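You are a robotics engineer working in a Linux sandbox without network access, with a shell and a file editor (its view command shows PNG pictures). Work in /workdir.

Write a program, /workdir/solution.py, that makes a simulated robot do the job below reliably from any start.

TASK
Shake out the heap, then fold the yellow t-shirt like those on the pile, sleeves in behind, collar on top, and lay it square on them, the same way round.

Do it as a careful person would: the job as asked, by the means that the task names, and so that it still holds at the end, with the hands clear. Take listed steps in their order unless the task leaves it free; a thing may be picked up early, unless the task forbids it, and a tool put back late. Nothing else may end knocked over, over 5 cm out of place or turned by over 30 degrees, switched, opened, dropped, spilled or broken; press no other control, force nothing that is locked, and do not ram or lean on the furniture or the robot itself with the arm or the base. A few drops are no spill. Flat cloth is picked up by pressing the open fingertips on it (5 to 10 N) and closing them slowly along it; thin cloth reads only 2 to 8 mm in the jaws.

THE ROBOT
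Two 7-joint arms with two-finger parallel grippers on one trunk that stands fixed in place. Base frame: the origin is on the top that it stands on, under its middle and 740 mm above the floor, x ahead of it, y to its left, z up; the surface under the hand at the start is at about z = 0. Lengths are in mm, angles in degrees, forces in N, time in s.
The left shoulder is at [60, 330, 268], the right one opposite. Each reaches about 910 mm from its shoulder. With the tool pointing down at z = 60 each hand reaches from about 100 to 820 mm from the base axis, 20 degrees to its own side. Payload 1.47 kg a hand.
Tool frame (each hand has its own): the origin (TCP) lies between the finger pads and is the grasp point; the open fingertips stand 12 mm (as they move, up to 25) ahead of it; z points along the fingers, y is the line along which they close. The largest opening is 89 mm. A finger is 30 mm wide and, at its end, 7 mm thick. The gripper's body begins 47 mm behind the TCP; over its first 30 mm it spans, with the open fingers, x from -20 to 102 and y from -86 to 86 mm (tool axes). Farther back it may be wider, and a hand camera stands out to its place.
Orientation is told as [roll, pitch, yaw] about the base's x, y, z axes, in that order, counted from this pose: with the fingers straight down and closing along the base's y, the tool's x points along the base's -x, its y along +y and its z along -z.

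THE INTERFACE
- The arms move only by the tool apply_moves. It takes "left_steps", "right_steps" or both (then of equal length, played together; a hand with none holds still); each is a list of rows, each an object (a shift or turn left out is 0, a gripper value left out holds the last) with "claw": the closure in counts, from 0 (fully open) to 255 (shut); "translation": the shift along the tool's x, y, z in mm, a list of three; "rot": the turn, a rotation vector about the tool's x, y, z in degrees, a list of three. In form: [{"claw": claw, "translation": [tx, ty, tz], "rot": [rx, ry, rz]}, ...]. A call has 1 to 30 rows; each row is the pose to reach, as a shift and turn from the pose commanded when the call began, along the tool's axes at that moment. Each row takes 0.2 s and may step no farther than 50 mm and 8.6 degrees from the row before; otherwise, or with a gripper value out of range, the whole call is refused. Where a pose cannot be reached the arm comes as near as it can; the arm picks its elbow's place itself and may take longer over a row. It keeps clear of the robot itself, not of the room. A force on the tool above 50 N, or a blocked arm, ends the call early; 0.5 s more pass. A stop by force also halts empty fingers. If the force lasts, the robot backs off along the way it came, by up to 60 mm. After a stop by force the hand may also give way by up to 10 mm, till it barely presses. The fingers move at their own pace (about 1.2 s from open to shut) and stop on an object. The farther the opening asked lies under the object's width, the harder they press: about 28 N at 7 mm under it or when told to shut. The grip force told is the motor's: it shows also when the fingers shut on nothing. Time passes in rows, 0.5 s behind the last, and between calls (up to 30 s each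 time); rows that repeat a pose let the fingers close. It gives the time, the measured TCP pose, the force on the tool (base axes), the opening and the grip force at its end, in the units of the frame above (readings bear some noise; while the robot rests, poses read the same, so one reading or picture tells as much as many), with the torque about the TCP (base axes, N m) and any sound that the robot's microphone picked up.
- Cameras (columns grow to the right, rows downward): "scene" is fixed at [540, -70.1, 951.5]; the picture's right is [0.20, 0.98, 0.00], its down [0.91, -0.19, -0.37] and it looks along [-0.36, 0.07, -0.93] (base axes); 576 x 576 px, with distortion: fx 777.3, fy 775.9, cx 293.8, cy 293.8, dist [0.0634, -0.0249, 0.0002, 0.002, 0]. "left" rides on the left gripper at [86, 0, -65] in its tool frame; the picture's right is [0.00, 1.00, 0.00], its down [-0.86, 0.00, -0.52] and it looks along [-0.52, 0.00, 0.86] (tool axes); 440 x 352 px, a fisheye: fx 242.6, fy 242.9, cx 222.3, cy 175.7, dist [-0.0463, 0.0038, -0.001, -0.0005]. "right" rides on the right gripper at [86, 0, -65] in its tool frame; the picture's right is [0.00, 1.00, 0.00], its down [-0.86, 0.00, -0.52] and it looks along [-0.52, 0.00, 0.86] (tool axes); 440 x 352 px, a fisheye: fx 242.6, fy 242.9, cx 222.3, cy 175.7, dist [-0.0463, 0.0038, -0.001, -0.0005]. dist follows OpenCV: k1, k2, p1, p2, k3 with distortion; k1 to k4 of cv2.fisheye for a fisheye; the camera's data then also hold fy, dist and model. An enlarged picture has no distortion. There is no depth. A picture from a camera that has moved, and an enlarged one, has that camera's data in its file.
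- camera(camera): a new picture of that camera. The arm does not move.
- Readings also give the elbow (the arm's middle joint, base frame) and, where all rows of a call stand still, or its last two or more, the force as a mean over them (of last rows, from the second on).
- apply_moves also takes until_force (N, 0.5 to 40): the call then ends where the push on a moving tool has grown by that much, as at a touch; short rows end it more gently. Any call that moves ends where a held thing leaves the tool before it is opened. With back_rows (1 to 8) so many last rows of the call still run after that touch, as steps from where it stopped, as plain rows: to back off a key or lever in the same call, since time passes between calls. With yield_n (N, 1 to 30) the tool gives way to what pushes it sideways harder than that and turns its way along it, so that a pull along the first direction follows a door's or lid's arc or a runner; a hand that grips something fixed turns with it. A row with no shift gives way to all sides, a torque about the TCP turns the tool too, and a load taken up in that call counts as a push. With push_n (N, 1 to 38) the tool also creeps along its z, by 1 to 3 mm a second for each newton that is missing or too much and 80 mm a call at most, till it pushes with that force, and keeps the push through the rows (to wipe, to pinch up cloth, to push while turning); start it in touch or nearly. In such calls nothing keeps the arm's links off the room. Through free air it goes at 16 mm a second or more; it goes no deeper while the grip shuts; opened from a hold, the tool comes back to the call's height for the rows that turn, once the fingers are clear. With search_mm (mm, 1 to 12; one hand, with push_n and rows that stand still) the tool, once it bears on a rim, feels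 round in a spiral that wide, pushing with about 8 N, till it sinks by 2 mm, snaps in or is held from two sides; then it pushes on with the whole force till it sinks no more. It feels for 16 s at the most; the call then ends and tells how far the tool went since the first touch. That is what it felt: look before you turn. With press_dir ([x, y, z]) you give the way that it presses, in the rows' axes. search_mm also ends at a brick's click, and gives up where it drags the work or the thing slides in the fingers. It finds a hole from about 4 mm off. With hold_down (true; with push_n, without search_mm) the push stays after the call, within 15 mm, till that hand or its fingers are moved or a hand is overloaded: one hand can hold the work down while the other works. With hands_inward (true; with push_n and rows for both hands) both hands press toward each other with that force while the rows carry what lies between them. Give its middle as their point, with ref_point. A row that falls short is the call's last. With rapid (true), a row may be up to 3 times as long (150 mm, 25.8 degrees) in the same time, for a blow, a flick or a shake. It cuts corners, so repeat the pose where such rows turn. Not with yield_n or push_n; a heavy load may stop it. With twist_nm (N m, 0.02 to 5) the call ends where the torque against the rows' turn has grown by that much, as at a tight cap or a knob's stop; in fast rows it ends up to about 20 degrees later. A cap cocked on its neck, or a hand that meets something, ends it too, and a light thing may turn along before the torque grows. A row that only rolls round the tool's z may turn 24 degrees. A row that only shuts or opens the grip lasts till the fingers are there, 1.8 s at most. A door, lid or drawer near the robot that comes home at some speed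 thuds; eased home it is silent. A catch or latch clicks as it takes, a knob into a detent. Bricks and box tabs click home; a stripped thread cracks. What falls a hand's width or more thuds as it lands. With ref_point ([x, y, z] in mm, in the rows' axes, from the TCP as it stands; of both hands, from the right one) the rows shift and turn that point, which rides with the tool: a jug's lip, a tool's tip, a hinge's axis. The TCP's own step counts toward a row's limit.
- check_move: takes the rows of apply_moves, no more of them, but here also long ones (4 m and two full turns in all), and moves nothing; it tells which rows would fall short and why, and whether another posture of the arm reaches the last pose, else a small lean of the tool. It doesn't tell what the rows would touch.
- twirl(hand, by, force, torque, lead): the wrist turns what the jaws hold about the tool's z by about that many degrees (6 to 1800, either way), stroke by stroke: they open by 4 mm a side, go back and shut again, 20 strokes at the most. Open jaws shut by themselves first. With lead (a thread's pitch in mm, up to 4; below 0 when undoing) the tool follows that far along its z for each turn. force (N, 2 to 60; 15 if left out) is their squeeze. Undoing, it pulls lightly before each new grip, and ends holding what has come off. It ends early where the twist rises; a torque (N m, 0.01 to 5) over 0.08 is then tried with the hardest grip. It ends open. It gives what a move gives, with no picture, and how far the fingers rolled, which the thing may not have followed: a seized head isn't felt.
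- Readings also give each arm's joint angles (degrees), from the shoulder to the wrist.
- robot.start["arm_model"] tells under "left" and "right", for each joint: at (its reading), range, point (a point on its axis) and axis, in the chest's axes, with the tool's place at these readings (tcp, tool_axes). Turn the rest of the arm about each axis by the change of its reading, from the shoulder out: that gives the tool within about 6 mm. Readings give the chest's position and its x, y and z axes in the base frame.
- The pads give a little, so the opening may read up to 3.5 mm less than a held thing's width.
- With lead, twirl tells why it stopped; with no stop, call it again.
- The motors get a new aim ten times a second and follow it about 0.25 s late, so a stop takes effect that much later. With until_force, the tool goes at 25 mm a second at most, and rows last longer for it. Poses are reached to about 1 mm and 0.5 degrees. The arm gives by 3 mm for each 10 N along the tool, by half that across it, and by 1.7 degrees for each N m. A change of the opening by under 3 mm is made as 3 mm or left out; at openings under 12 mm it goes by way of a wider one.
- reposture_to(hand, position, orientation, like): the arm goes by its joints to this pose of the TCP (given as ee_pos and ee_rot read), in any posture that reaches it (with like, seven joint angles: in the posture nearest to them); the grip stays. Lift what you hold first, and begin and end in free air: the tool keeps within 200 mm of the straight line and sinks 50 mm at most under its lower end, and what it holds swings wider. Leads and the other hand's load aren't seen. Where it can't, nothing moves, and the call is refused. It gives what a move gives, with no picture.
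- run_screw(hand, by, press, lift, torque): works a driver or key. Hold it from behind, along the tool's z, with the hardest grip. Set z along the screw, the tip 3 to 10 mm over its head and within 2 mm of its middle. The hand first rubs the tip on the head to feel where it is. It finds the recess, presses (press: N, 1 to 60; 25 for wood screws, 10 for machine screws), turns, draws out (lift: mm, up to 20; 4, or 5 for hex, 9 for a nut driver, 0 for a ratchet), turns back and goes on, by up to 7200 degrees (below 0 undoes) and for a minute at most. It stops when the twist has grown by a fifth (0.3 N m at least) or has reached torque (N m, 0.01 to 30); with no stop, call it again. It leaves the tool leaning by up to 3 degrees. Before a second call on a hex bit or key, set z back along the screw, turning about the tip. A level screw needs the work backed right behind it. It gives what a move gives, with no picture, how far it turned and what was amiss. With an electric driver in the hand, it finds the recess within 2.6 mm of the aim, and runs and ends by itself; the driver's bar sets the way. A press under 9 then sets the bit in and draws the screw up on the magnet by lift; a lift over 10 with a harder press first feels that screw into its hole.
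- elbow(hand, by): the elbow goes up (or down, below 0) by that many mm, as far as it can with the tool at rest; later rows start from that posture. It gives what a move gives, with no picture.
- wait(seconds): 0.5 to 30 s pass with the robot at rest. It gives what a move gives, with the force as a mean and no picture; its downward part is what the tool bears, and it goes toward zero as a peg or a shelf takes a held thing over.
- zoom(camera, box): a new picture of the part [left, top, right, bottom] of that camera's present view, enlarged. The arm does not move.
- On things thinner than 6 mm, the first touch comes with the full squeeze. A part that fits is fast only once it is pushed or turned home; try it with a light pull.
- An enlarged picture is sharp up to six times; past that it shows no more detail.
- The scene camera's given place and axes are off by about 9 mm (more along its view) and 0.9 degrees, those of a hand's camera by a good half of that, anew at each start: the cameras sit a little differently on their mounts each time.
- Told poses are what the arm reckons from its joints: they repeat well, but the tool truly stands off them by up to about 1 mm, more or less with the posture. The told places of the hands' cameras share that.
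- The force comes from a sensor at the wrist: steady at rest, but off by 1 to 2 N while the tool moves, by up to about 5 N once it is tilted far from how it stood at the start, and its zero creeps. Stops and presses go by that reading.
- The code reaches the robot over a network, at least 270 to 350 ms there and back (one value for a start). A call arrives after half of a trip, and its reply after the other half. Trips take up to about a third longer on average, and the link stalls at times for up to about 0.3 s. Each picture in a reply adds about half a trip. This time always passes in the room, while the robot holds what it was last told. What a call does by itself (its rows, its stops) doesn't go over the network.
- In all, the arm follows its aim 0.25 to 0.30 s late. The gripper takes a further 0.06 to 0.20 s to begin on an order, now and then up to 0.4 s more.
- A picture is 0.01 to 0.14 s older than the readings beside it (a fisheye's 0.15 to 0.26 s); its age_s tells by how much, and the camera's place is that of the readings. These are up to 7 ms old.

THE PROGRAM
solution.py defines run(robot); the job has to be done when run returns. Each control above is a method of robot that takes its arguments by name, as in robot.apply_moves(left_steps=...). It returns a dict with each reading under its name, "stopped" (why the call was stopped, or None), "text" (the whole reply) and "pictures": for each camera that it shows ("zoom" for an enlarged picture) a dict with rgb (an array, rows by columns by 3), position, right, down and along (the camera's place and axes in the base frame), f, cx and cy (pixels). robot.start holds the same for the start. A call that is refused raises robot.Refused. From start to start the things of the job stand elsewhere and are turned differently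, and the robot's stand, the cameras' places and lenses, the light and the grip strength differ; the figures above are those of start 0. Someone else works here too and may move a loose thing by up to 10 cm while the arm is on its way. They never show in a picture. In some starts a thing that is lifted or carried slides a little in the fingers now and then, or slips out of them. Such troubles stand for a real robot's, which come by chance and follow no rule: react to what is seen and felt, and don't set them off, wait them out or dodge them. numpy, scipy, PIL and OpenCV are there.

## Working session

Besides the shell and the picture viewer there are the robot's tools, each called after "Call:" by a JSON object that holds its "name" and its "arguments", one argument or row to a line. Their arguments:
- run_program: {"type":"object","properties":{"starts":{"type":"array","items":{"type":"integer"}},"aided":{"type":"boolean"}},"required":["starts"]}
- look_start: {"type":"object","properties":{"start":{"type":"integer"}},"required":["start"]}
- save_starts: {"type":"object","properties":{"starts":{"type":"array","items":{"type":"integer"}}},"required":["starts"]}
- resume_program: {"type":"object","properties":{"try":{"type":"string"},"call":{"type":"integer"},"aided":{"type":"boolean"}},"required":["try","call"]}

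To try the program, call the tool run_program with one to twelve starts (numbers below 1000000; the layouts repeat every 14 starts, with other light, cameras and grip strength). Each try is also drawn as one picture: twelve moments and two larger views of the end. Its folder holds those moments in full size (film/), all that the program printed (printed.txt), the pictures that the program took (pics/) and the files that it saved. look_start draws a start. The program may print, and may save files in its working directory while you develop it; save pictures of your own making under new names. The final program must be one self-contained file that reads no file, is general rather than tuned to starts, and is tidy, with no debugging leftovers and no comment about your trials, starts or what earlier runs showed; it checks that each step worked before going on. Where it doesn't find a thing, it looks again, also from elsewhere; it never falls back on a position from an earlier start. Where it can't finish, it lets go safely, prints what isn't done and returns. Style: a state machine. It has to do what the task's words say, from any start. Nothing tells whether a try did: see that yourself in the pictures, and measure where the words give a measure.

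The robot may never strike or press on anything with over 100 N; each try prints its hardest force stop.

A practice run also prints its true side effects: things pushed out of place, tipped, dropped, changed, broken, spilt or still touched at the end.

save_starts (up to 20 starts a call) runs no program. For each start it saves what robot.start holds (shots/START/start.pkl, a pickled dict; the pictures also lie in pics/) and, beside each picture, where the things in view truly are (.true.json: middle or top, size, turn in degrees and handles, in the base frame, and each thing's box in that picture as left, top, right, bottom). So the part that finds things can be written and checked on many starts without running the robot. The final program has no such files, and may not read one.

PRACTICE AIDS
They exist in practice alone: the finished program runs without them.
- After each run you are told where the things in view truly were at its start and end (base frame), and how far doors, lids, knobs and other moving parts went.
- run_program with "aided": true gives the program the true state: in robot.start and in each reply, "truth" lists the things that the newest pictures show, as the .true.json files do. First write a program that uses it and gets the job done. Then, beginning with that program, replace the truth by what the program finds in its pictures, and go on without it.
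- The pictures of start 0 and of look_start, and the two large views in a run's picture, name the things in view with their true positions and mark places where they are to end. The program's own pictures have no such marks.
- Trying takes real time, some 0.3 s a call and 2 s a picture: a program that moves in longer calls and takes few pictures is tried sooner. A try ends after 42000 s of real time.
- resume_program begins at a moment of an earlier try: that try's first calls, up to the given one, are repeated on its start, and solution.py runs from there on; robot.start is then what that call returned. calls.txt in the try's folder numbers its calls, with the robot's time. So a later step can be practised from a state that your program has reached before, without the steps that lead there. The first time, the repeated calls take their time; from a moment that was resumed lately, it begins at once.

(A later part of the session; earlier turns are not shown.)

View /tmp/m0.png

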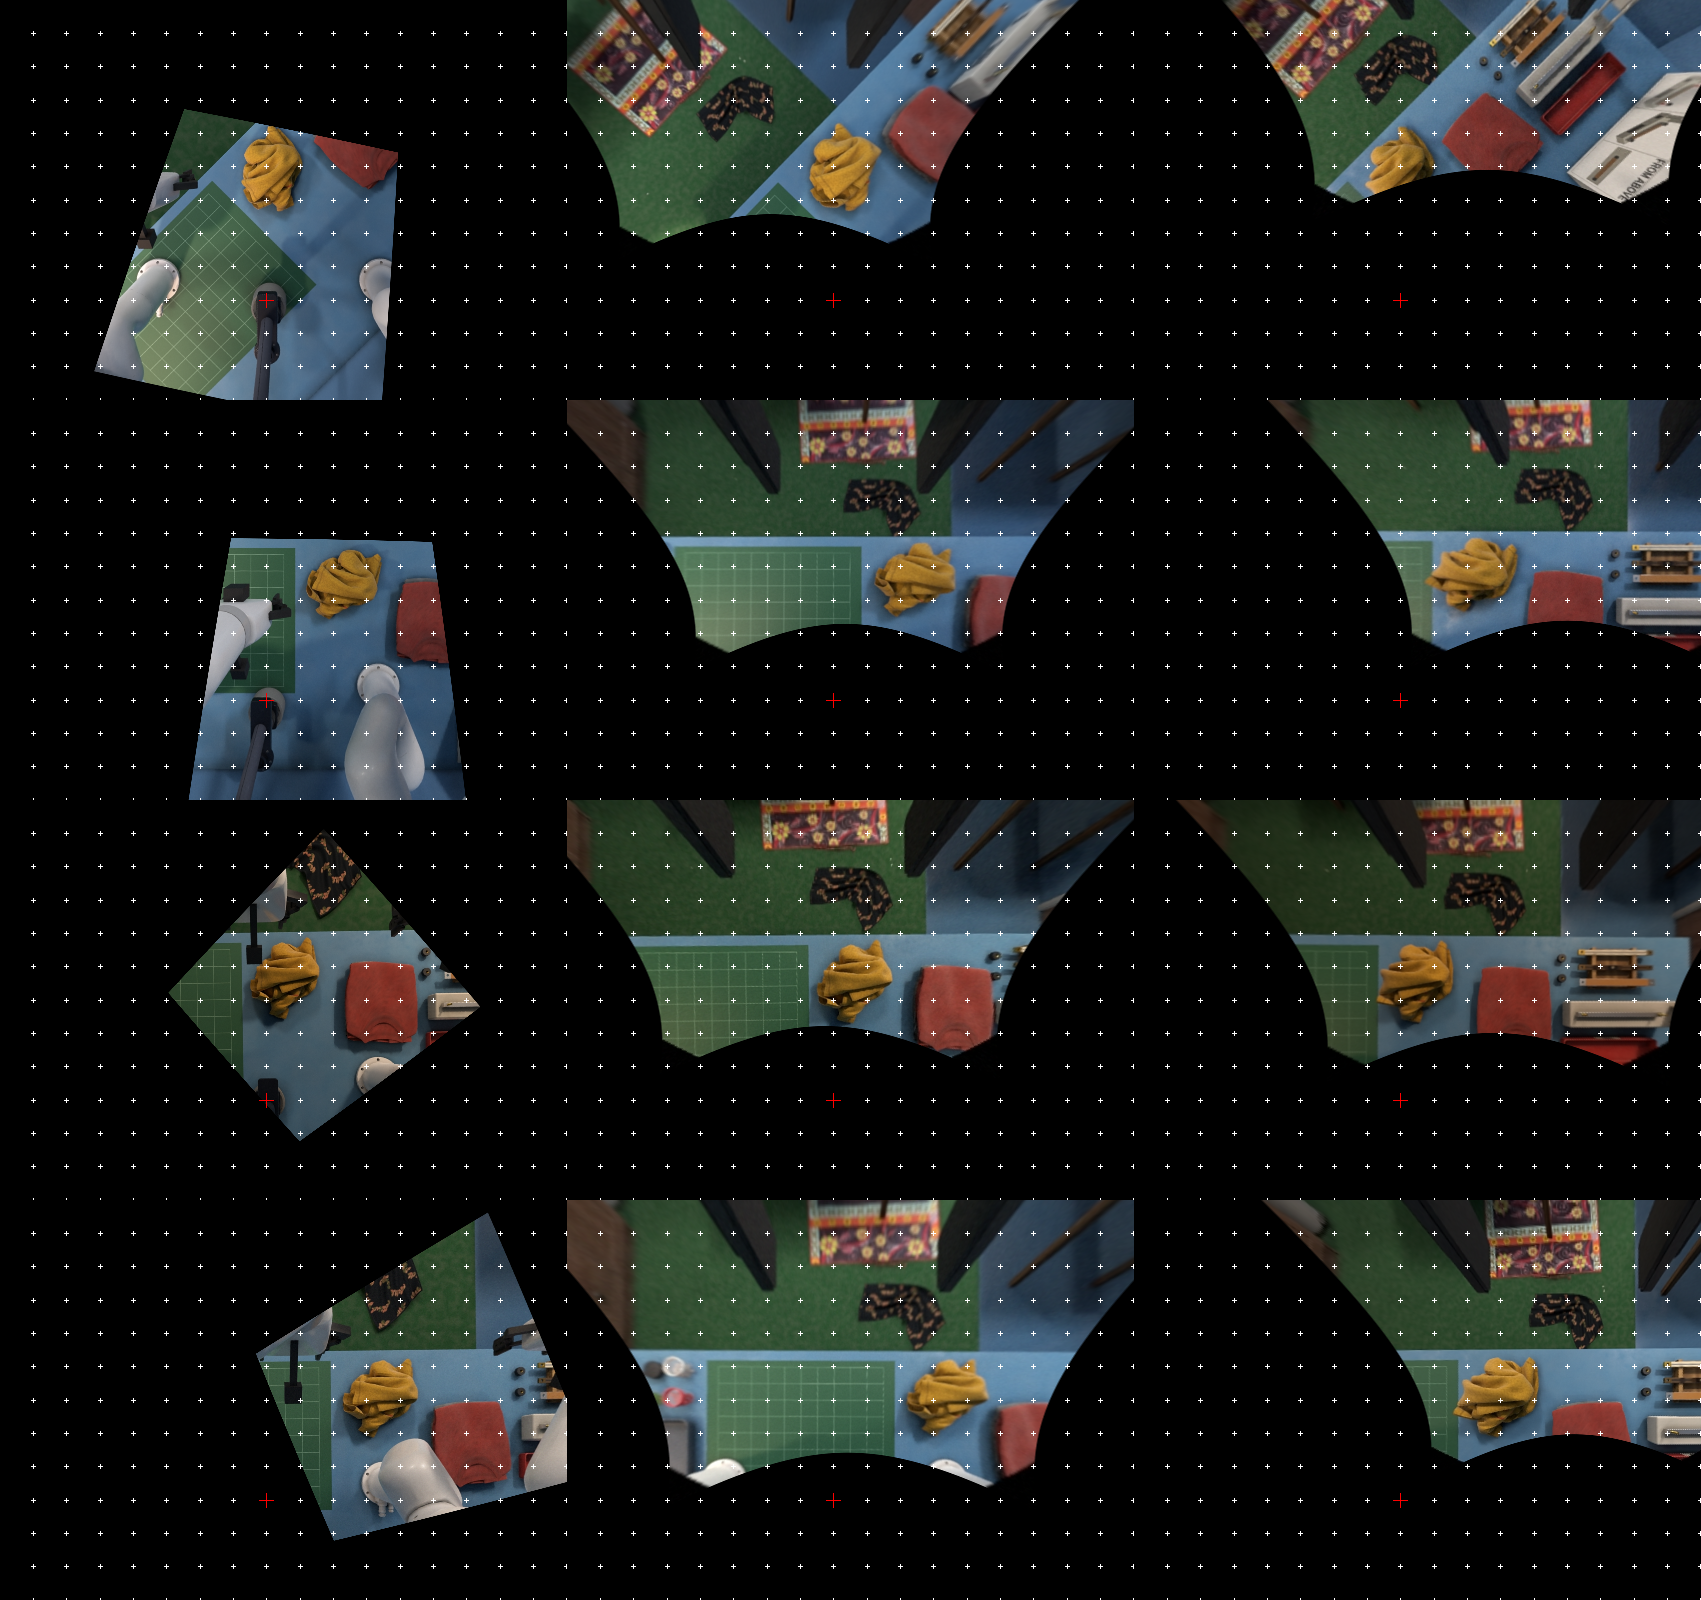

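```bash
cd /workdir; cat > dev/lib0.py <<'E'
import numpy as np, cv2, time, os, pickle
from scipy.spatial.transform import Rotation as Rot, Slerp
np.set_printoptions(precision=1,suppress=True,linewidth=200)
R0=np.diag([-1.,1.,-1.])
def rpy(r=0,p=0,y=0): return Rot.from_euler('xyz',[r,p,y],degrees=True).as_matrix()@R0
def aim(z,xhint):
    z=np.array(z,float); z/=np.linalg.norm(z); x=np.array(xhint,float); x-=z*(x@z); x/=np.linalg.norm(x)
    return np.column_stack([x,np.cross(z,x),z])
H=('left','right')
class Bot:
    def __init__(s,robot):
        s.r=robot; s.last=robot.start; s.n=0; s.t0=time.time()
        s.cmd={h:s.pose(h) for h in H}
        s.truth=robot.start.get('truth')
    def pose(s,h): return np.array(s.last[h+'_ee_pos'],float), rpy(*s.last[h+'_ee_rot'])
    def took(s,o):
        if 'left_ee_pos' in o: s.last=o
        if o.get('truth'): s.truth=o['truth']
        return o
    def shirt(s):
        t=s.truth
        if isinstance(t,dict): t=t.get('things',t)
        for x in t or []:
            if x['name']=='yellow t-shirt': return x
    def rows(s,h,poses,claws=None):
        p0,r0=s.cmd[h]; out=[]
        for i,(p,r) in enumerate(poses):
            d={'translation':[float(v) for v in r0.T@(p-p0)],'rot':[float(v) for v in Rot.from_matrix(r0.T@r).as_rotvec(degrees=True)]}
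            if claws is not None and claws[i] is not None: d['claw']=int(claws[i])
            out.append(d)
        return out
    def play(s,paths,claws=None,**kw):
        n=len(next(iter(paths.values()))); claws=claws or {}
        for i in range(0,n,30):
            a={h+'_steps':s.rows(h,p[i:i+30],claws[h][i:i+30] if h in claws else None) for h,p in paths.items()}
            o=s.took(s.r.apply_moves(**a,**kw))
            for h,p in paths.items():
                e=p[i:i+30][-1]; m=s.pose(h)
                off=np.linalg.norm(m[0]-e[0]); ang=np.degrees(Rot.from_matrix(m[1].T@e[1]).magnitude())
                s.cmd[h]=m if (o['stopped'] or 'push_n' in kw or off>4 or ang>2) else e
                if (off>4 or ang>2) and 'until_force' not in kw: print('  off',h,round(off,1),round(ang,1),o['stopped'], o['text'][:300] if 0 else '')
            if o['stopped']: print('  stopped',o['stopped']); break
        return o
    def go(s,left=None,right=None,step=45,turn=8,claw=None,hold=0,**kw):
        tg={h:t for h,t in zip(H,(left,right)) if t is not None}
        tg={h:(np.array(t[0],float),t[1] if t[1] is not None else s.cmd[h][1]) for h,t in tg.items()}
        n=1
        for h,(p,r) in tg.items():
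            n=max(n,np.linalg.norm(p-s.cmd[h][0])/step,np.degrees(Rot.from_matrix(s.cmd[h][1].T@r).magnitude())/turn)
        n=int(np.ceil(n)); paths={}
        for h,(p,r) in tg.items():
            p0,r0=s.cmd[h]; rv=Rot.from_matrix(r0.T@r).as_rotvec()
            paths[h]=[(p0+(p-p0)*k/n,r0@Rot.from_rotvec(rv*k/n).as_matrix()) for k in range(1,n+1)]+[(p,r)]*hold
        cl={h:[c]*(n+hold) for h,c in (claw or {}).items()}
        for h in cl:
            if h not in paths: paths[h]=[s.cmd[h]]*(n+hold)
        return s.play(paths,cl,**kw)
    def claw(s,n=1,**c):
        return s.play({h:[s.cmd[h]]*n for h in c},{h:[v]*n for h,v in c.items()})
    def pic(s,c,name=None):
        o=s.r.camera(camera=c); s.took(o); p=o['pictures'][c]
        if name: pickle.dump((p,{k:v for k,v in s.last.items() if k not in('pictures',)},s.truth),open(name+'.pkl','wb'))
        return p
    def say(s,t=''):
        l=s.last
        print(f"[{time.time()-s.t0:.0f}s t={l['time_s']}] {t}",*[f"{h[0]}: {l[h+'_ee_pos']} {l[h+'_ee_rot']} F{l[h+'_contact_force']} o{l[h+'_opening']} g{l[h+'_grip_force']}" for h in H],flush=True)
E
cat > dev/e1.py <<'E'
def run(robot):
    b=Bot(robot)
    print(os.getcwd(), os.listdir('.'), os.cpu_count())
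    print(robot.start.keys(), type(b.truth))
    o=b.go(right=([330,-330,330],rpy(0,31,0)),left=([330,150,400],rpy(0,31,0)))
    print(o['text'],o.keys(),o['pictures'].keys())
    b.say('look')
    b.pic('right','pile'); b.pic('left','l0'); b.pic('scene','s0')
    b.say('pics')
    c=np.array(b.shirt()['centre'])
    b.go(left=([c[0],c[1],150],rpy(0,0,0)),right=([330,-400,330],rpy(0,0,0)))
    b.say('above')
    b.go(left=([c[0],c[1],45],rpy(0,0,0)),step=25)
    b.say('down')
    b.claw(left=255)
    b.say('shut')
    b.go(left=([c[0]-30,c[1]+60,650],rpy(0,0,0)))
    b.say('up')
    b.pic('scene','s1'); print(b.shirt())
    b.go(right=([330,-330,330],aim([0,1,-0.6],[0,0,1])@np.eye(3)))
    b.say('r')
    b.pic('right','r1');print(b.shirt())
E
cat dev/lib0.py dev/e1.py > solution.py
```

```text
(no output)
```

Call:
{"name": "run_program", "arguments": {
  "starts": [4],
  "aided": true
}}

```text
start 4: the program ran to its end; ended at 20 s after 11 calls; force stops 0; side effects: yellow tee is still touched; picture: runs/003_start4/film.png
truly, at the start (base frame, mm): yellow t-shirt middle [360.0, -55.0, 30.0], its own corners (two of the hem, then the upper outer ends) [[441.0, -52.0, 2.0], [363.0, -24.0, 4.0], [348.0, 31.0, 1.0], [439.0, -125.0, 1.0]], the middle of its top edge [258.0, -59.0, 9.0], 18% lying open; folded red t-shirt middle [285.0, -330.0, 31.0], turned 96.0 degrees; folded grey t-shirt middle [284.0, -338.0, 10.0], turned 94.0 degrees; black thumb nut middle [372.0, -477.0, 7.0], turned 0.0 degrees; black thumb nut middle [432.0, -477.0, 7.0], turned 0.0 degrees; jaw cover middle [358.0, -630.0, 21.0], turned 90.0 degrees; burnt element middle [402.0, -630.0, 19.0], turned 90.0 degrees; new element middle [446.0, -630.0, 19.0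], turned 90.0 degrees; strip rest middle [402.0, -630.0, 8.0], turned 90.0 degrees; spare sealer middle [267.0, -630.0, 56.0], turned 90.0 degrees
truly, at the end (base frame, mm): yellow t-shirt middle [331.0, 4.0, 505.0], its own corners (two of the hem, then the upper outer ends) [[386.0, -1.0, 450.0], [331.0, 17.0, 499.0], [311.0, 60.0, 452.0], [360.0, -4.0, 339.0]], the middle of its top edge [234.0, 27.0, 447.0], 12% lying open; folded red t-shirt middle [285.0, -330.0, 31.0], turned 96.0 degrees; folded grey t-shirt middle [284.0, -338.0, 10.0], turned 94.0 degrees; black thumb nut middle [372.0, -477.0, 7.0], turned 0.0 degrees; black thumb nut middle [432.0, -477.0, 7.0], turned 0.0 degrees; jaw cover middle [358.0, -630.0, 21.0], turned 90.0 degrees; spare sealer middle [267.0, -630.0, 56.0], turned 90.0 degrees; burnt element middle [402.0, -630.0, 19.0], turned 90.0 degrees; new element middle [446.0, -630.0, 19.0], turned 90.0 degrees; strip rest middle [402.0, -630.0, 8.0], turned 90.0 degrees
truly, parts that move: spare sealer arm turns from 0 (shut) to 115 (open) degrees: 115 at the start, 115 to 115 on the way, 115 at the end
tool's z of: [20.0, -330.0]
right joints allow a turn about the tool's z of: [350.0, -110.0]
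chest position: [-0.1, -0.1, 267.9]
chest axes: [[1.0, 0.0001, 0.0], [-0.0001, 1.0, 0.0], [0.0, 0.0, 1.0]] dict_keys(['stopped', 'text', 'time_s', 'left_ee_pos', 'left_ee_rot', 'left_contact_force', 'left_moment', 'left_opening', 'left_grip_force', 'left_joint angles', 'left_elbow', 'right_ee_pos', 'right_ee_rot', 'right_contact_force', 'right_moment', 'right_opening', 'right_grip_force', 'right_joint angles', 'right_elbow', "left joints allow a turn about the tool's z of", "right joints allow a turn about the tool's z of", 'chest position', 'chest axes', 'truth', 'pictures']) dict_keys([])
[1s t=1.9] look l: [330.4, 149.7, 400.1] [0.0, 30.7, 0.0] F[0.7, -0.1, 0.3] o88.9 g0.0 r: [330.3, -330.1, 330.2] [-0.2, 30.8, 0.0] F[0.5, 0.2, -0.4] o88.9 g0.0
[4s t=1.9] pics l: [330.4, 149.7, 400.1] [0.0, 30.7, 0.0] F[0.7, -0.1, 0.3] o88.9 g0.0 r: [330.3, -330.1, 330.2] [-0.2, 30.8, 0.0] F[0.5, 0.2, -0.4] o88.9 g0.0
[6s t=6.2] above l: [360.2, -54.5, 149.8] [0.3, 0.2, -0.1] F[0.2, -0.2, 0.4] o88.9 g0.0 r: [329.6, -399.7, 329.6] [-0.4, -0.1, 0.0] F[0.1, -0.2, 0.1] o88.9 g0.0
[20s t=8.1] down l: [360.4, -55.1, 45.2] [0.1, 0.1, -0.2] F[0.0, 0.3, 1.2] o88.9 g0.5 r: [329.7, -399.6, 329.6] [-0.3, -0.1, 0.0] F[0.2, 0.1, 0.0] o88.9 g0.1
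[91s t=11.2] shut l: [360.5, -56.6, 48.2] [0.0, -0.1, 0.0] F[0.3, -1.0, 5.0] o22.1 g20.9 r: [329.7, -399.6, 329.6] [-0.3, -0.1, 0.0] F[0.2, 0.0, 0.0] o88.9 g0.0
  off left 86.2 0.2 None 
[179s t=14.9] up l: [333.7, -2.6, 564.2] [0.1, -0.1, 0.2] F[0.1, 0.0, -0.9] o21.3 g18.4 r: [329.7, -399.4, 329.6] [-0.3, -0.1, 0.0] F[0.1, 0.1, -0.1] o88.9 g0.1
{'name': 'yellow t-shirt', 'centre': [331.0, 4.0, 505.0], 'corners': [[311.0, 84.0, 470.0], [232.0, 1.0, 520.0], [365.0, -66.0, 509.0], [431.0, 32.0, 508.0]], 'top_z': 580.0, 'own_corners': [[385.0, -1.0, 450.0], [331.0, 17.0, 499.0], [311.0, 60.0, 452.0], [361.0, -3.0, 340.0]], 'lies_open': 0.12, 'neck': [234.0, 27.0, 447.0]}
[282s t=19.4] r l: [333.9, -2.9, 564.0] [0.1, -0.1, 0.1] F[-0.2, 0.1, -0.8] o21.3 g18.5 r: [330.2, -330.8, 329.7] [-0.5, 58.9, -90.6] F[-1.4, -0.3, 0.0] o88.9 g0.0
{'name': 'yellow t-shirt', 'centre': [331.0, 4.0, 505.0], 'corners': [[311.0, 84.0, 470.0], [232.0, 1.0, 520.0], [365.0, -67.0, 509.0], [431.0, 32.0, 508.0]], 'top_z': 580.0, 'own_corners': [[386.0, -1.0, 450.0], [331.0, 17.0, 499.0], [311.0, 60.0, 452.0], [360.0, -4.0, 339.0]], 'lies_open': 0.12, 'neck': [234.0, 27.0, 447.0]}
```

```bash
cd /workdir; ls -R runs/003_start4; cat runs/003_start4/calls.txt; head -c 2500 runs/003_start4/printed.txt
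```

```text
runs/003_start4:
calls.txt
film
film.png
l0.pkl
pics
pile.pkl
printed.txt
r1.pkl
s0.pkl
s1.pkl
solution.py

runs/003_start4/film:
00_0s.png
01_0s.png
02_3s.png
03_3s.png
04_3s.png
05_11s.png
06_11s.png
07_15s.png
08_15s.png
09_15s.png
10_20s.png
11_20s.png

runs/003_start4/pics:
000_left.json
000_left.png
000_right.json
000_right.png
000_scene.json
000_scene.png
002_right.json
002_right.png
003_left.json
003_left.png
004_scene.json
004_scene.png
010_scene.json
010_scene.png
012_right.json
012_right.png
1 1.9 s apply_moves
2 2.3 s camera
3 2.9 s camera
4 3.5 s camera
5 6.2 s apply_moves
6 8.1 s apply_moves
7 11.2 s apply_moves
8 14.9 s apply_moves
9 15.4 s camera
10 19.4 s apply_moves
11 19.7 s camera
/workdir/runs/003_start4 ['.link', 'solution.py', 'printed.txt', 'pics'] 2
dict_keys(['stopped', 'text', 'time_s', 'left_ee_pos', 'left_ee_rot', 'left_contact_force', 'left_moment', 'left_opening', 'left_grip_force', 'left_joint angles', 'left_elbow', 'right_ee_pos', 'right_ee_rot', 'right_contact_force', 'right_moment', 'right_opening', 'right_grip_force', 'right_joint angles', 'right_elbow', 'chest position', 'chest axes', 'truth', 'pictures', 'arm_model']) <class 'list'>
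time_s: 1.9
left_ee_pos: [330.4, 149.7, 400.1]
left_ee_rot: [0.0, 30.7, 0.0]
left_contact_force: [0.7, -0.1, 0.3]
left_moment: [0.01, 0.09, 0.0]
left_opening: 88.9
left_grip_force: 0.0
left_joint angles: [19.9, -5.0, 3.2, 94.2, 13.5, 118.8, -153.3]
left_elbow: [84.1, 317.9, 565.0]
right_ee_pos: [330.3, -330.1, 330.2]
right_ee_rot: [-0.2, 30.8, 0.0]
right_contact_force: [0.5, 0.2, -0.4]
right_moment: [-0.04, 0.11, 0.02]
right_opening: 88.9
right_grip_force: 0.0
right_joint angles: [70.0, -29.0, -55.1, 113.4, -12.2, 113.5, -157.3]
right_elbow: [61.0, -453.0, 539.1]
left joints allow a turn about the tool's z of: [20.0, -330.0]
right joints allow a turn about the tool's z of: [350.0, -110.0]
chest position: [-0.1, -0.1, 267.9]
chest axes: [[1.0, 0.0001, 0.0], [-0.0001, 1.0, 0.0], [0.0, 0.0, 1.0]] dict_keys(['stopped', 'text', 'time_s', 'left_ee_pos', 'left_ee_rot', 'left_contact_force', 'left_moment', 'left_opening', 'left_grip_force', 'left_joint angles', 'left_elbow', 'right_ee_pos', 'right_ee_rot', 'right_contact_force', 'right_moment', 'right_opening', 'right_grip_force', 'right_joint angles', 'right_elbow', "left joints allow a turn about the tool's z of", "right joints allow a turn about the tool's z of", 'chest position', 'chest axes', 'truth', 'pictures']) dict_keys([])
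[1s t=1.9] look l: [330.4, 149.7, 400.1] [0.0, 30.7, 0.0] F[0.7, -0.1, 0.3] o88.9 g0.0 r: [330.3, -330.1, 330.2] [-0.2, 30.8, 0.0] F[0.5, 0.2, -0.4] o88.9 g0.0
[4s t=1.9] pics l: [330.4, 149.7, 400.1] [0.0, 30.7, 0.0] F[0.7, -0.1, 0.3] o88.9 g0.0 r: [330.3, -330.1, 330.2] [-0.2, 30.8, 0.0] F[0.5, 0.2, -0.4] o88.9 g0.0
[6s t=6.2] above l: [360.2, -54.5, 149.8] [0.3, 0.2, -0.1] F[0.2, -0.2, 0.4] o88.9 g0.0 r: [329.6, -399.7, 329.6] [-0.4, -0.1, 0.0] F[0.1, -0.2, 0.1] o88.9 g0.0
[20s t=8.1] down l: [360.4, -55.1, 45.2] [0.1, 0.1, -0.2] F[0.0, 0.3, 1.2] o88.9 g0.5 r: [329.7, -399.6, 329.6] [-0.3, -0.1, 0.0] F[0.2, 0.1, 0.0] o88.9 g0.1
[91s t=11.2] shut l: [360.5, -56.6, 48.2] [0.0, -0.1, 0.0] F[0.3, -1.0, 5.0] o22.1 g20
```

View /workdir/runs/003_start4/film.png

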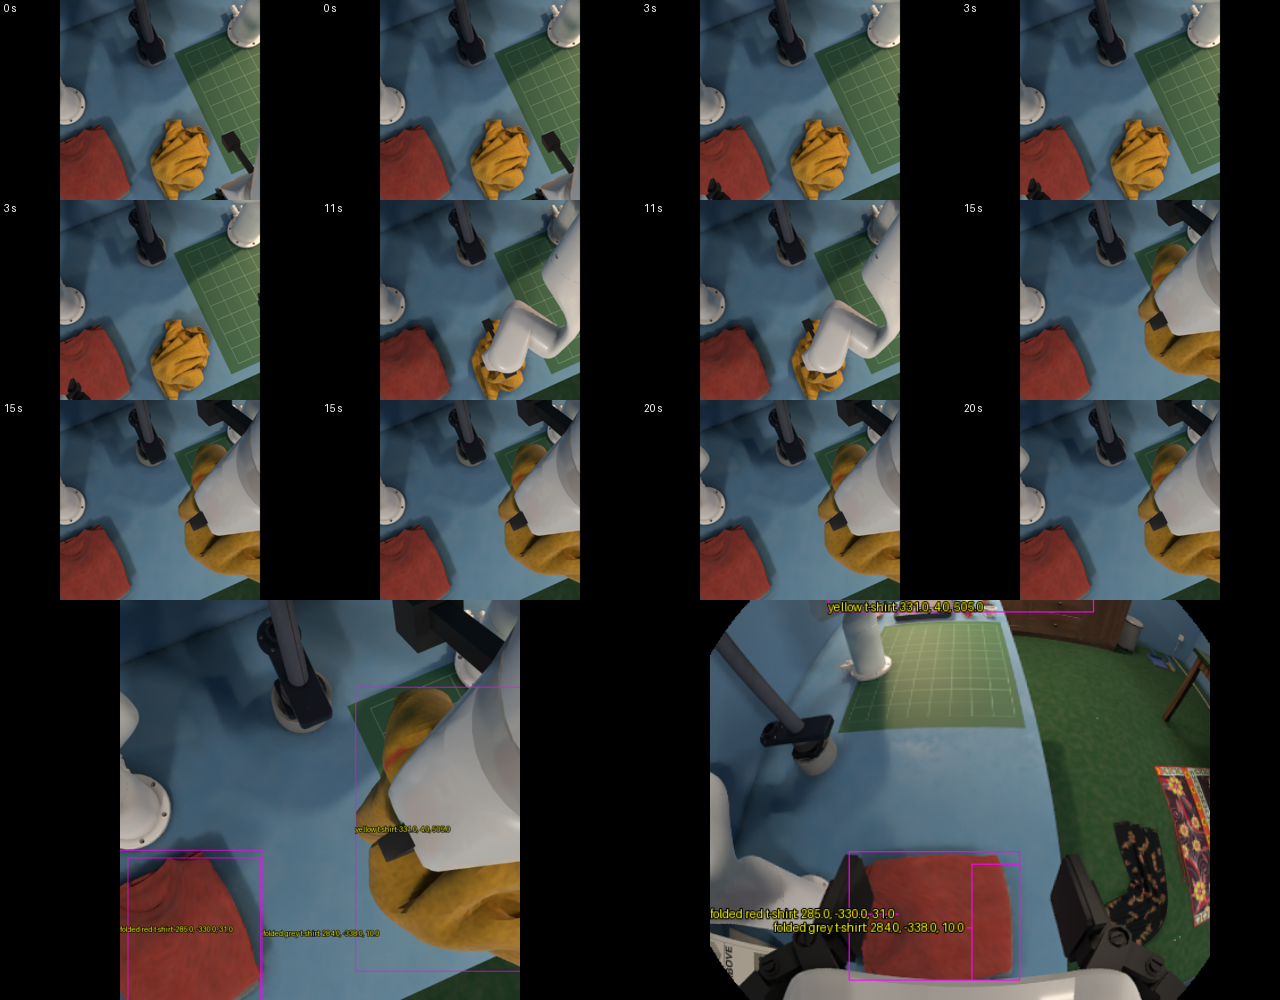

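```bash
cd /workdir; cat > dev/e2.py <<'E'
def zoom(b,c,box,name):
    o=b.r.zoom(camera=c,box=box); p=o['pictures']['zoom']; pickle.dump(p,open(name+'.pkl','wb'))
    print(name,{k:(v if k!='rgb' else v.shape) for k,v in p.items()}); return p
def run(robot):
    b=Bot(robot)
    o=b.go(right=([330,-330,330],rpy(0,31,0)),left=([400,-50,280],rpy(0,31,0)))
    b.say('look')
    b.pic('right','pile'); b.pic('left','l0')
    zoom(b,'right',[110,66,330,286],'zp'); zoom(b,'left',[110,66,330,286],'zh'); zoom(b,'left',[0,0,440,352],'zall')
    b.say('z')
    b.go(right=([330,-400,430],rpy(0,0,0)),left=([330,250,400],rpy(0,0,0)))
    zoom(b,'scene',[260,320,480,576],'zs')
    b.say('z')
    b.go(right=([330,-300,450],aim([0,1,0],[0,0,1])),left=([330,250,450],aim([0,-1,0],[0,0,1])))
    b.say('z')
    b.pic('right','r1'); b.pic('left','l1')
    b.go(right=([330,-300,550],aim([0,0,-1],[1,0,0])@np.eye(3)) if 0 else ([330,-300,450],aim([1,0.3,-1],[0,0,1])),left=([330,250,450],aim([0,-1,-1],[0,0,1])))
    b.pic('right','r2'); b.pic('left','l2')
    o=robot.check_move(left_steps=b.rows('left',[(np.array([200,-470,50.]),aim([0.2,-1,-0.3],[0,0,1]))]))
    print(o)
E
cat dev/lib0.py dev/e2.py > solution.py
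```

```text
(no output)
```

Call:
{"name": "run_program", "arguments": {
  "starts": [4],
  "aided": true
}}

```text
start 4: the program ran to its end; ended at 17 s after 15 calls; force stops 0; side effects: none; picture: runs/004_start4/film.png
truly, at the start (base frame, mm): yellow t-shirt middle [360.0, -55.0, 30.0], its own corners (two of the hem, then the upper outer ends) [[441.0, -52.0, 2.0], [363.0, -24.0, 4.0], [348.0, 31.0, 1.0], [439.0, -125.0, 1.0]], the middle of its top edge [258.0, -59.0, 9.0], 18% lying open; folded red t-shirt middle [285.0, -330.0, 31.0], turned 96.0 degrees; folded grey t-shirt middle [284.0, -338.0, 10.0], turned 94.0 degrees; black thumb nut middle [372.0, -477.0, 7.0], turned 0.0 degrees; black thumb nut middle [432.0, -477.0, 7.0], turned 0.0 degrees; jaw cover middle [358.0, -630.0, 21.0], turned 90.0 degrees; burnt element middle [402.0, -630.0, 19.0], turned 90.0 degrees; new element middle [446.0, -630.0, 19.0], turned 90.0 degrees; strip rest middle [402.0, -630.0, 8.0], turned 90.0 degrees; spare sealer middle [267.0, -630.0, 56.0], turned 90.0 degrees
truly, at the end (base frame, mm): yellow t-shirt middle [360.0, -55.0, 30.0], its own corners (two of the hem, then the upper outer ends) [[441.0, -52.0, 2.0], [363.0, -24.0, 4.0], [348.0, 31.0, 1.0], [439.0, -125.0, 1.0]], the middle of its top edge [258.0, -59.0, 9.0], 18% lying open; folded red t-shirt middle [285.0, -330.0, 31.0], turned 96.0 degrees; folded grey t-shirt middle [284.0, -338.0, 10.0], turned 94.0 degrees
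 -49.7, 380.1]), 'right': array([-0.,  1., -0.]), 'down': array([1., 0., 0.]), 'along': array([ 0., -0., -1.]), 'f': 102.6, 'cx': 219.8, 'cy': 219.8, 'age_s': 0.205, 'rgb': (440, 440, 3)}
[5s t=1.7] z l: [400.4, -50.2, 280.4] [-0.2, 31.0, 0.0] F[0.6, 0.0, 0.4] o88.9 g0.0 r: [329.8, -330.2, 329.9] [-0.1, 31.1, -0.1] F[0.6, 0.0, -0.2] o88.9 g0.0
zs {'position': array([ 361.4, -104.6,  897.4]), 'right': array([0.4, 0.9, 0. ]), 'down': array([ 0.9, -0.4, -0.2]), 'along': array([-0.2,  0.1, -1. ]), 'f': 1760.9, 'cx': 116.4, 'cy': -59.4, 'age_s': 0.078, 'rgb': (576, 576, 3)}
[9s t=7.9] z l: [330.3, 249.7, 399.5] [0.1, -0.1, 0.1] F[-0.1, -0.1, -0.2] o88.9 g0.0 r: [330.1, -399.7, 430.1] [0.0, 0.1, -0.1] F[0.2, 0.0, -0.2] o88.9 g0.0
[12s t=12.9] z l: [330.5, 249.6, 449.9] [130.7, 90.0, -139.4] F[0.1, 1.1, -3.1] o88.9 g0.1 r: [329.9, -299.4, 449.8] [82.7, 89.7, -7.3] F[-1.5, 0.1, 0.1] o88.9 g0.1
  off left 1.4 35.7 stopped in row 4 (right hand): the arm was blocked (forearm on something outside); the commanded pose is now the measured one 
  off right 1.8 67.0 stopped in row 4 (right hand): the arm was blocked (forearm on something outside); the commanded pose is now the measured one 
  stopped stopped in row 4 (right hand): the arm was blocked (forearm on something outside); the commanded pose is now the measured one
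{'stopped': None, 'text': "left hand would fall short: row 1 (row 1: the arm would meet the robot's body; short by 136.0 mm and 3.0 degrees; no clear posture reaches the last pose from here; it does with the tool turned by [-11.0, 1.0, -10.0] degrees about the base axes)", 'left hand would fall short': "row 1 (row 1: the arm would meet the robot's body; short by 136.0 mm and 3.0 degrees; no clear posture reaches the last pose from here; it does with the tool turned by [-11.0, 1.0, -10.0] degrees about the base axes)", 'truth': [{'name': 'yellow t-shirt', 'centre': [360.0, -55.0, 30.0], 'corners': [[340.0, 50.0, 13.0], [241.0, -52.0, 6.0], [389.0, -151.0, 9.0], [477.0, -120.0, 15.0]], 'top_z': 88.0, 'own_corners': [[441.0, -52.0, 2.0], [363.0, -24.0, 4.0], [348.0, 31.0, 1.0], [439.0, -125.0, 1.0]], 'lies_open': 0.18, 'neck': [258.0, -59.0, 9.0]}, {'name': 'folded red t-shirt', 'centre': [285.0, -330.0, 31.0], 'size': [215.0, 244.0, 21.0], 'yaw': 96.0, 'tilt': 0, 'foot_top_z': [21.0, 41.0]}, {'name': 'folded grey t-shirt', 'centre': [284.0, -338.0, 10.0], 'size': [215.0, 244.0, 21.0], 'yaw': 94.0, 'tilt': 0, 'foot_top_z': [-2.0, 22.0]}], 'pictures': {}}
```

```bash
cd /workdir; cat runs/004_start4/printed.txt | cut -c1-400 | head -12; python3 -c "
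import pickle,numpy as np,cv2
from PIL import Image
d='runs/004_start4/'
L=lambda n:pickle.load(open(d+n+'.pkl','rb'))
a=[cv2.resize(L(n)['rgb'],(640,640),interpolation=cv2.INTER_CUBIC) for n in('zp','zh','zs')]
b=[cv2.resize(L(n)[0]['rgb'],(480,384),interpolation=cv2.INTER_CUBIC) for n in('r1','l1','r2','l2')]
Image.fromarray(np.vstack([np.hstack(a),np.hstack(b)])).save('/tmp/m0.png')
"
```

```text
[1s t=1.7] look l: [400.4, -50.2, 280.4] [-0.2, 31.0, 0.0] F[0.6, 0.0, 0.4] o88.9 g0.0 r: [329.8, -330.2, 329.9] [-0.1, 31.1, -0.1] F[0.6, 0.0, -0.2] o88.9 g0.0
zp {'position': array([ 290.2, -330.1,  429.7]), 'right': array([ 0.,  1., -0.]), 'down': array([ 1., -0.,  0.]), 'along': array([ 0., -0., -1.]), 'f': 404.9, 'cx': 225.3, 'cy': 219.1, 'age_s': 0.19, 'rgb': (440, 440, 3)}
zh {'position': array([359.1, -49.7, 380.1]), 'right': array([-0.,  1., -0.]), 'down': array([1., 0., 0.]), 'along': array([ 0., -0., -1.]), 'f': 404.9, 'cx': 225.3, 'cy': 219.1, 'age_s': 0.195, 'rgb': (440, 440, 3)}
zall {'position': array([359.1, -49.7, 380.1]), 'right': array([-0.,  1., -0.]), 'down': array([1., 0., 0.]), 'along': array([ 0., -0., -1.]), 'f': 102.6, 'cx': 219.8, 'cy': 219.8, 'age_s': 0.205, 'rgb': (440, 440, 3)}
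[5s t=1.7] z l: [400.4, -50.2, 280.4] [-0.2, 31.0, 0.0] F[0.6, 0.0, 0.4] o88.9 g0.0 r: [329.8, -330.2, 329.9] [-0.1, 31.1, -0.1] F[0.6, 0.0, -0.2] o88.9 g0.0
zs {'position': array([ 361.4, -104.6,  897.4]), 'right': array([0.4, 0.9, 0. ]), 'down': array([ 0.9, -0.4, -0.2]), 'along': array([-0.2,  0.1, -1. ]), 'f': 1760.9, 'cx': 116.4, 'cy': -59.4, 'age_s': 0.078, 'rgb': (576, 576, 3)}
[9s t=7.9] z l: [330.3, 249.7, 399.5] [0.1, -0.1, 0.1] F[-0.1, -0.1, -0.2] o88.9 g0.0 r: [330.1, -399.7, 430.1] [0.0, 0.1, -0.1] F[0.2, 0.0, -0.2] o88.9 g0.0
[12s t=12.9] z l: [330.5, 249.6, 449.9] [130.7, 90.0, -139.4] F[0.1, 1.1, -3.1] o88.9 g0.1 r: [329.9, -299.4, 449.8] [82.7, 89.7, -7.3] F[-1.5, 0.1, 0.1] o88.9 g0.1
  off left 1.4 35.7 stopped in row 4 (right hand): the arm was blocked (forearm on something outside); the commanded pose is now the measured one 
  off right 1.8 67.0 stopped in row 4 (right hand): the arm was blocked (forearm on something outside); the commanded pose is now the measured one 
  stopped stopped in row 4 (right hand): the arm was blocked (forearm on something outside); the commanded pose is now the measured one
{'stopped': None, 'text': "left hand would fall short: row 1 (row 1: the arm would meet the robot's body; short by 136.0 mm and 3.0 degrees; no clear posture reaches the last pose from here; it does with the tool turned by [-11.0, 1.0, -10.0] degrees about the base axes)", 'left hand would fall short': "row 1 (row 1: the arm would meet the robot's body; short by 136.0 mm and 3.0 degrees; no clear 
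```

View /tmp/m0.png

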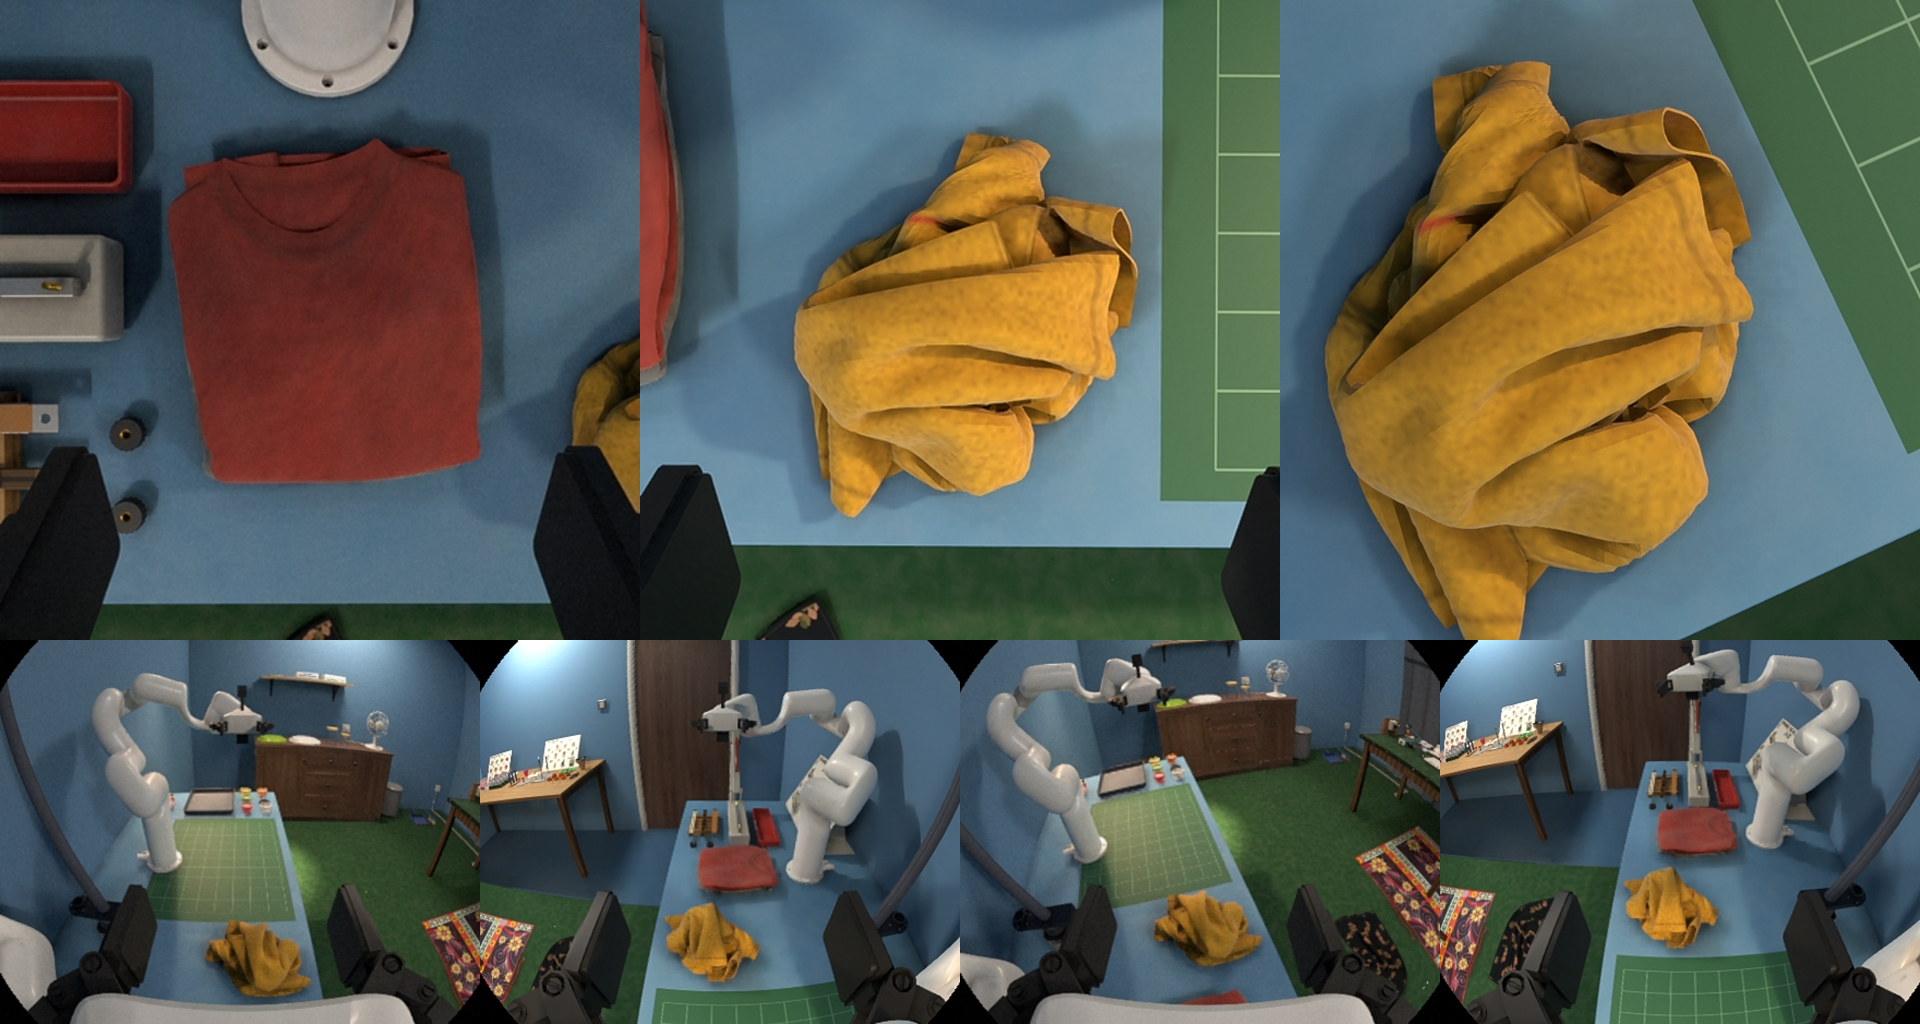

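View /workdir/runs/004_start4/film.png

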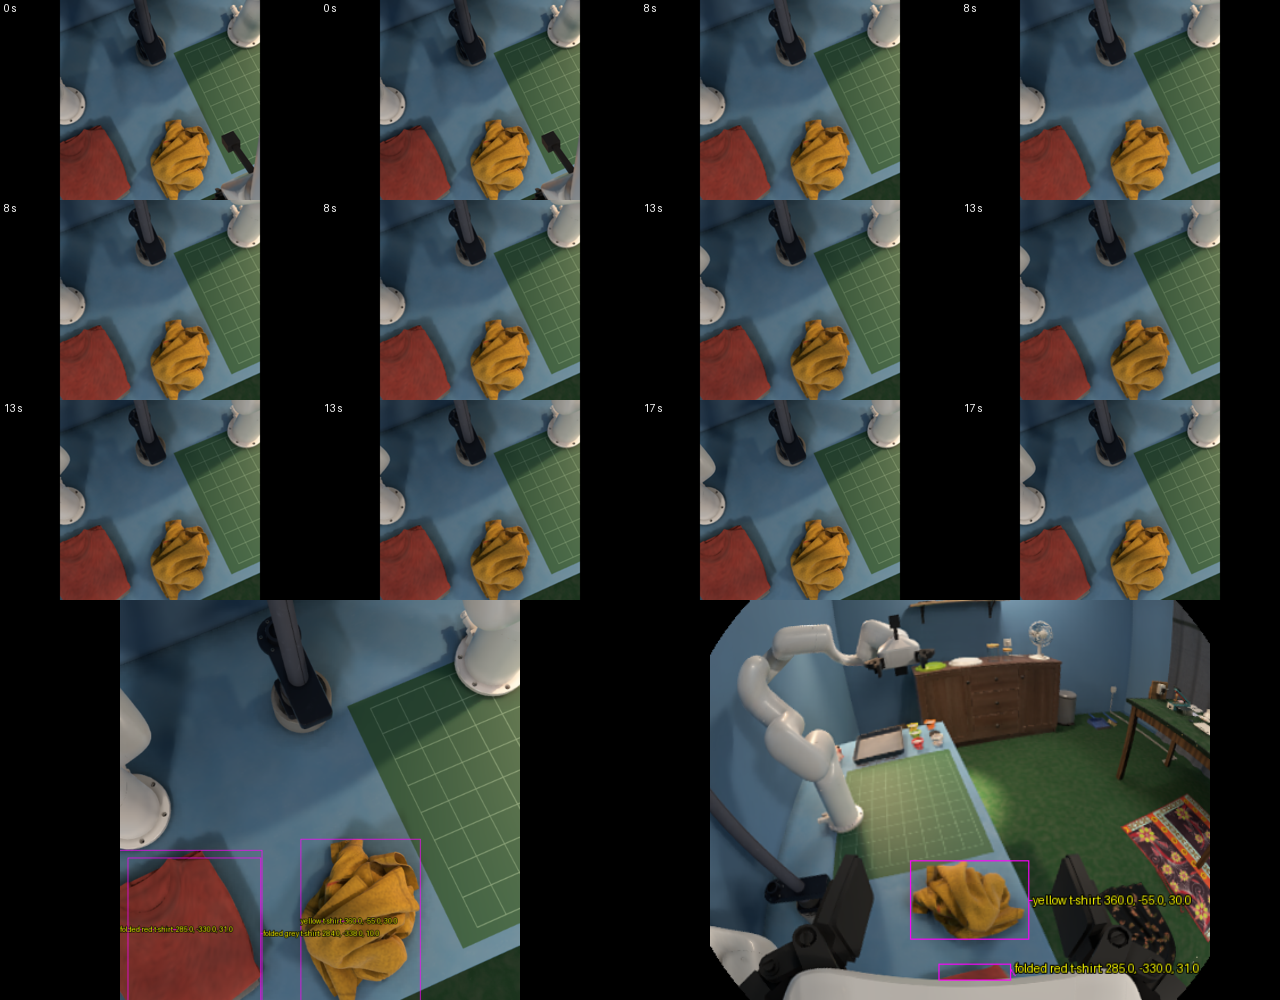

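```bash
cd /workdir; cat > dev/e3.py <<'E'
def run(robot):
    b=Bot(robot)
    b.go(left=([300,200,60],rpy(0,0,0)))
    for c in (0,40,80,120,160,200,230,255):
        b.go(left=([300,200,32],None),claw={'left':c},hold=3)
        o=b.go(left=([300,200,0],None),step=3,until_force=3)
        b.say(f'claw {c}')
    b.go(left=([300,200,32],None),claw={'left':0},hold=6)
    o=b.go(left=([300,200,0],None),step=3,until_force=3)
    b.say('touch')
    o=b.play({'left':[b.cmd['left']]*8},{'left':list(np.linspace(32,255,8))},push_n=7)
    b.say('pushclose'); print(o['text'][:600])
    b.go(left=([300,200,40],None),claw={'left':0},hold=6)
    for z in (16,14,12,11,10,9):
        b.go(left=([300,200,z],None),hold=2); b.say(f'z {z}')
    b.go(left=([300,200,40],None))
    for c in (100,200,255,0,128,255):
        b.claw(left=c); b.say(f'claw {c}')
    for n in (1,2,4,8):
        b.go(left=([300,200,40+45*n],None)); b.say(f'up {n}')
        b.go(left=([300,200,40],None)); b.say(f'down {n}')
    b.go(left=([300,200,340],None),step=150,rapid=True); b.say('rapid')
    b.go(left=([300,200,40],None),step=100,rapid=True); b.say('rapid')
    b.go(left=([300,200,300],None)); b.say('')
    b.go(left=([300,200,300],rpy(0,0,80))); b.say('yaw 80')
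    b.go(left=([300,200,300],rpy(0,0,0))); b.say('yaw 0')
    b.go(left=([300,200,300],rpy(0,0,80)),turn=23); b.say('yaw 80 fast')
E
cat dev/lib0.py dev/e3.py > solution.py
```

```text
(no output)
```

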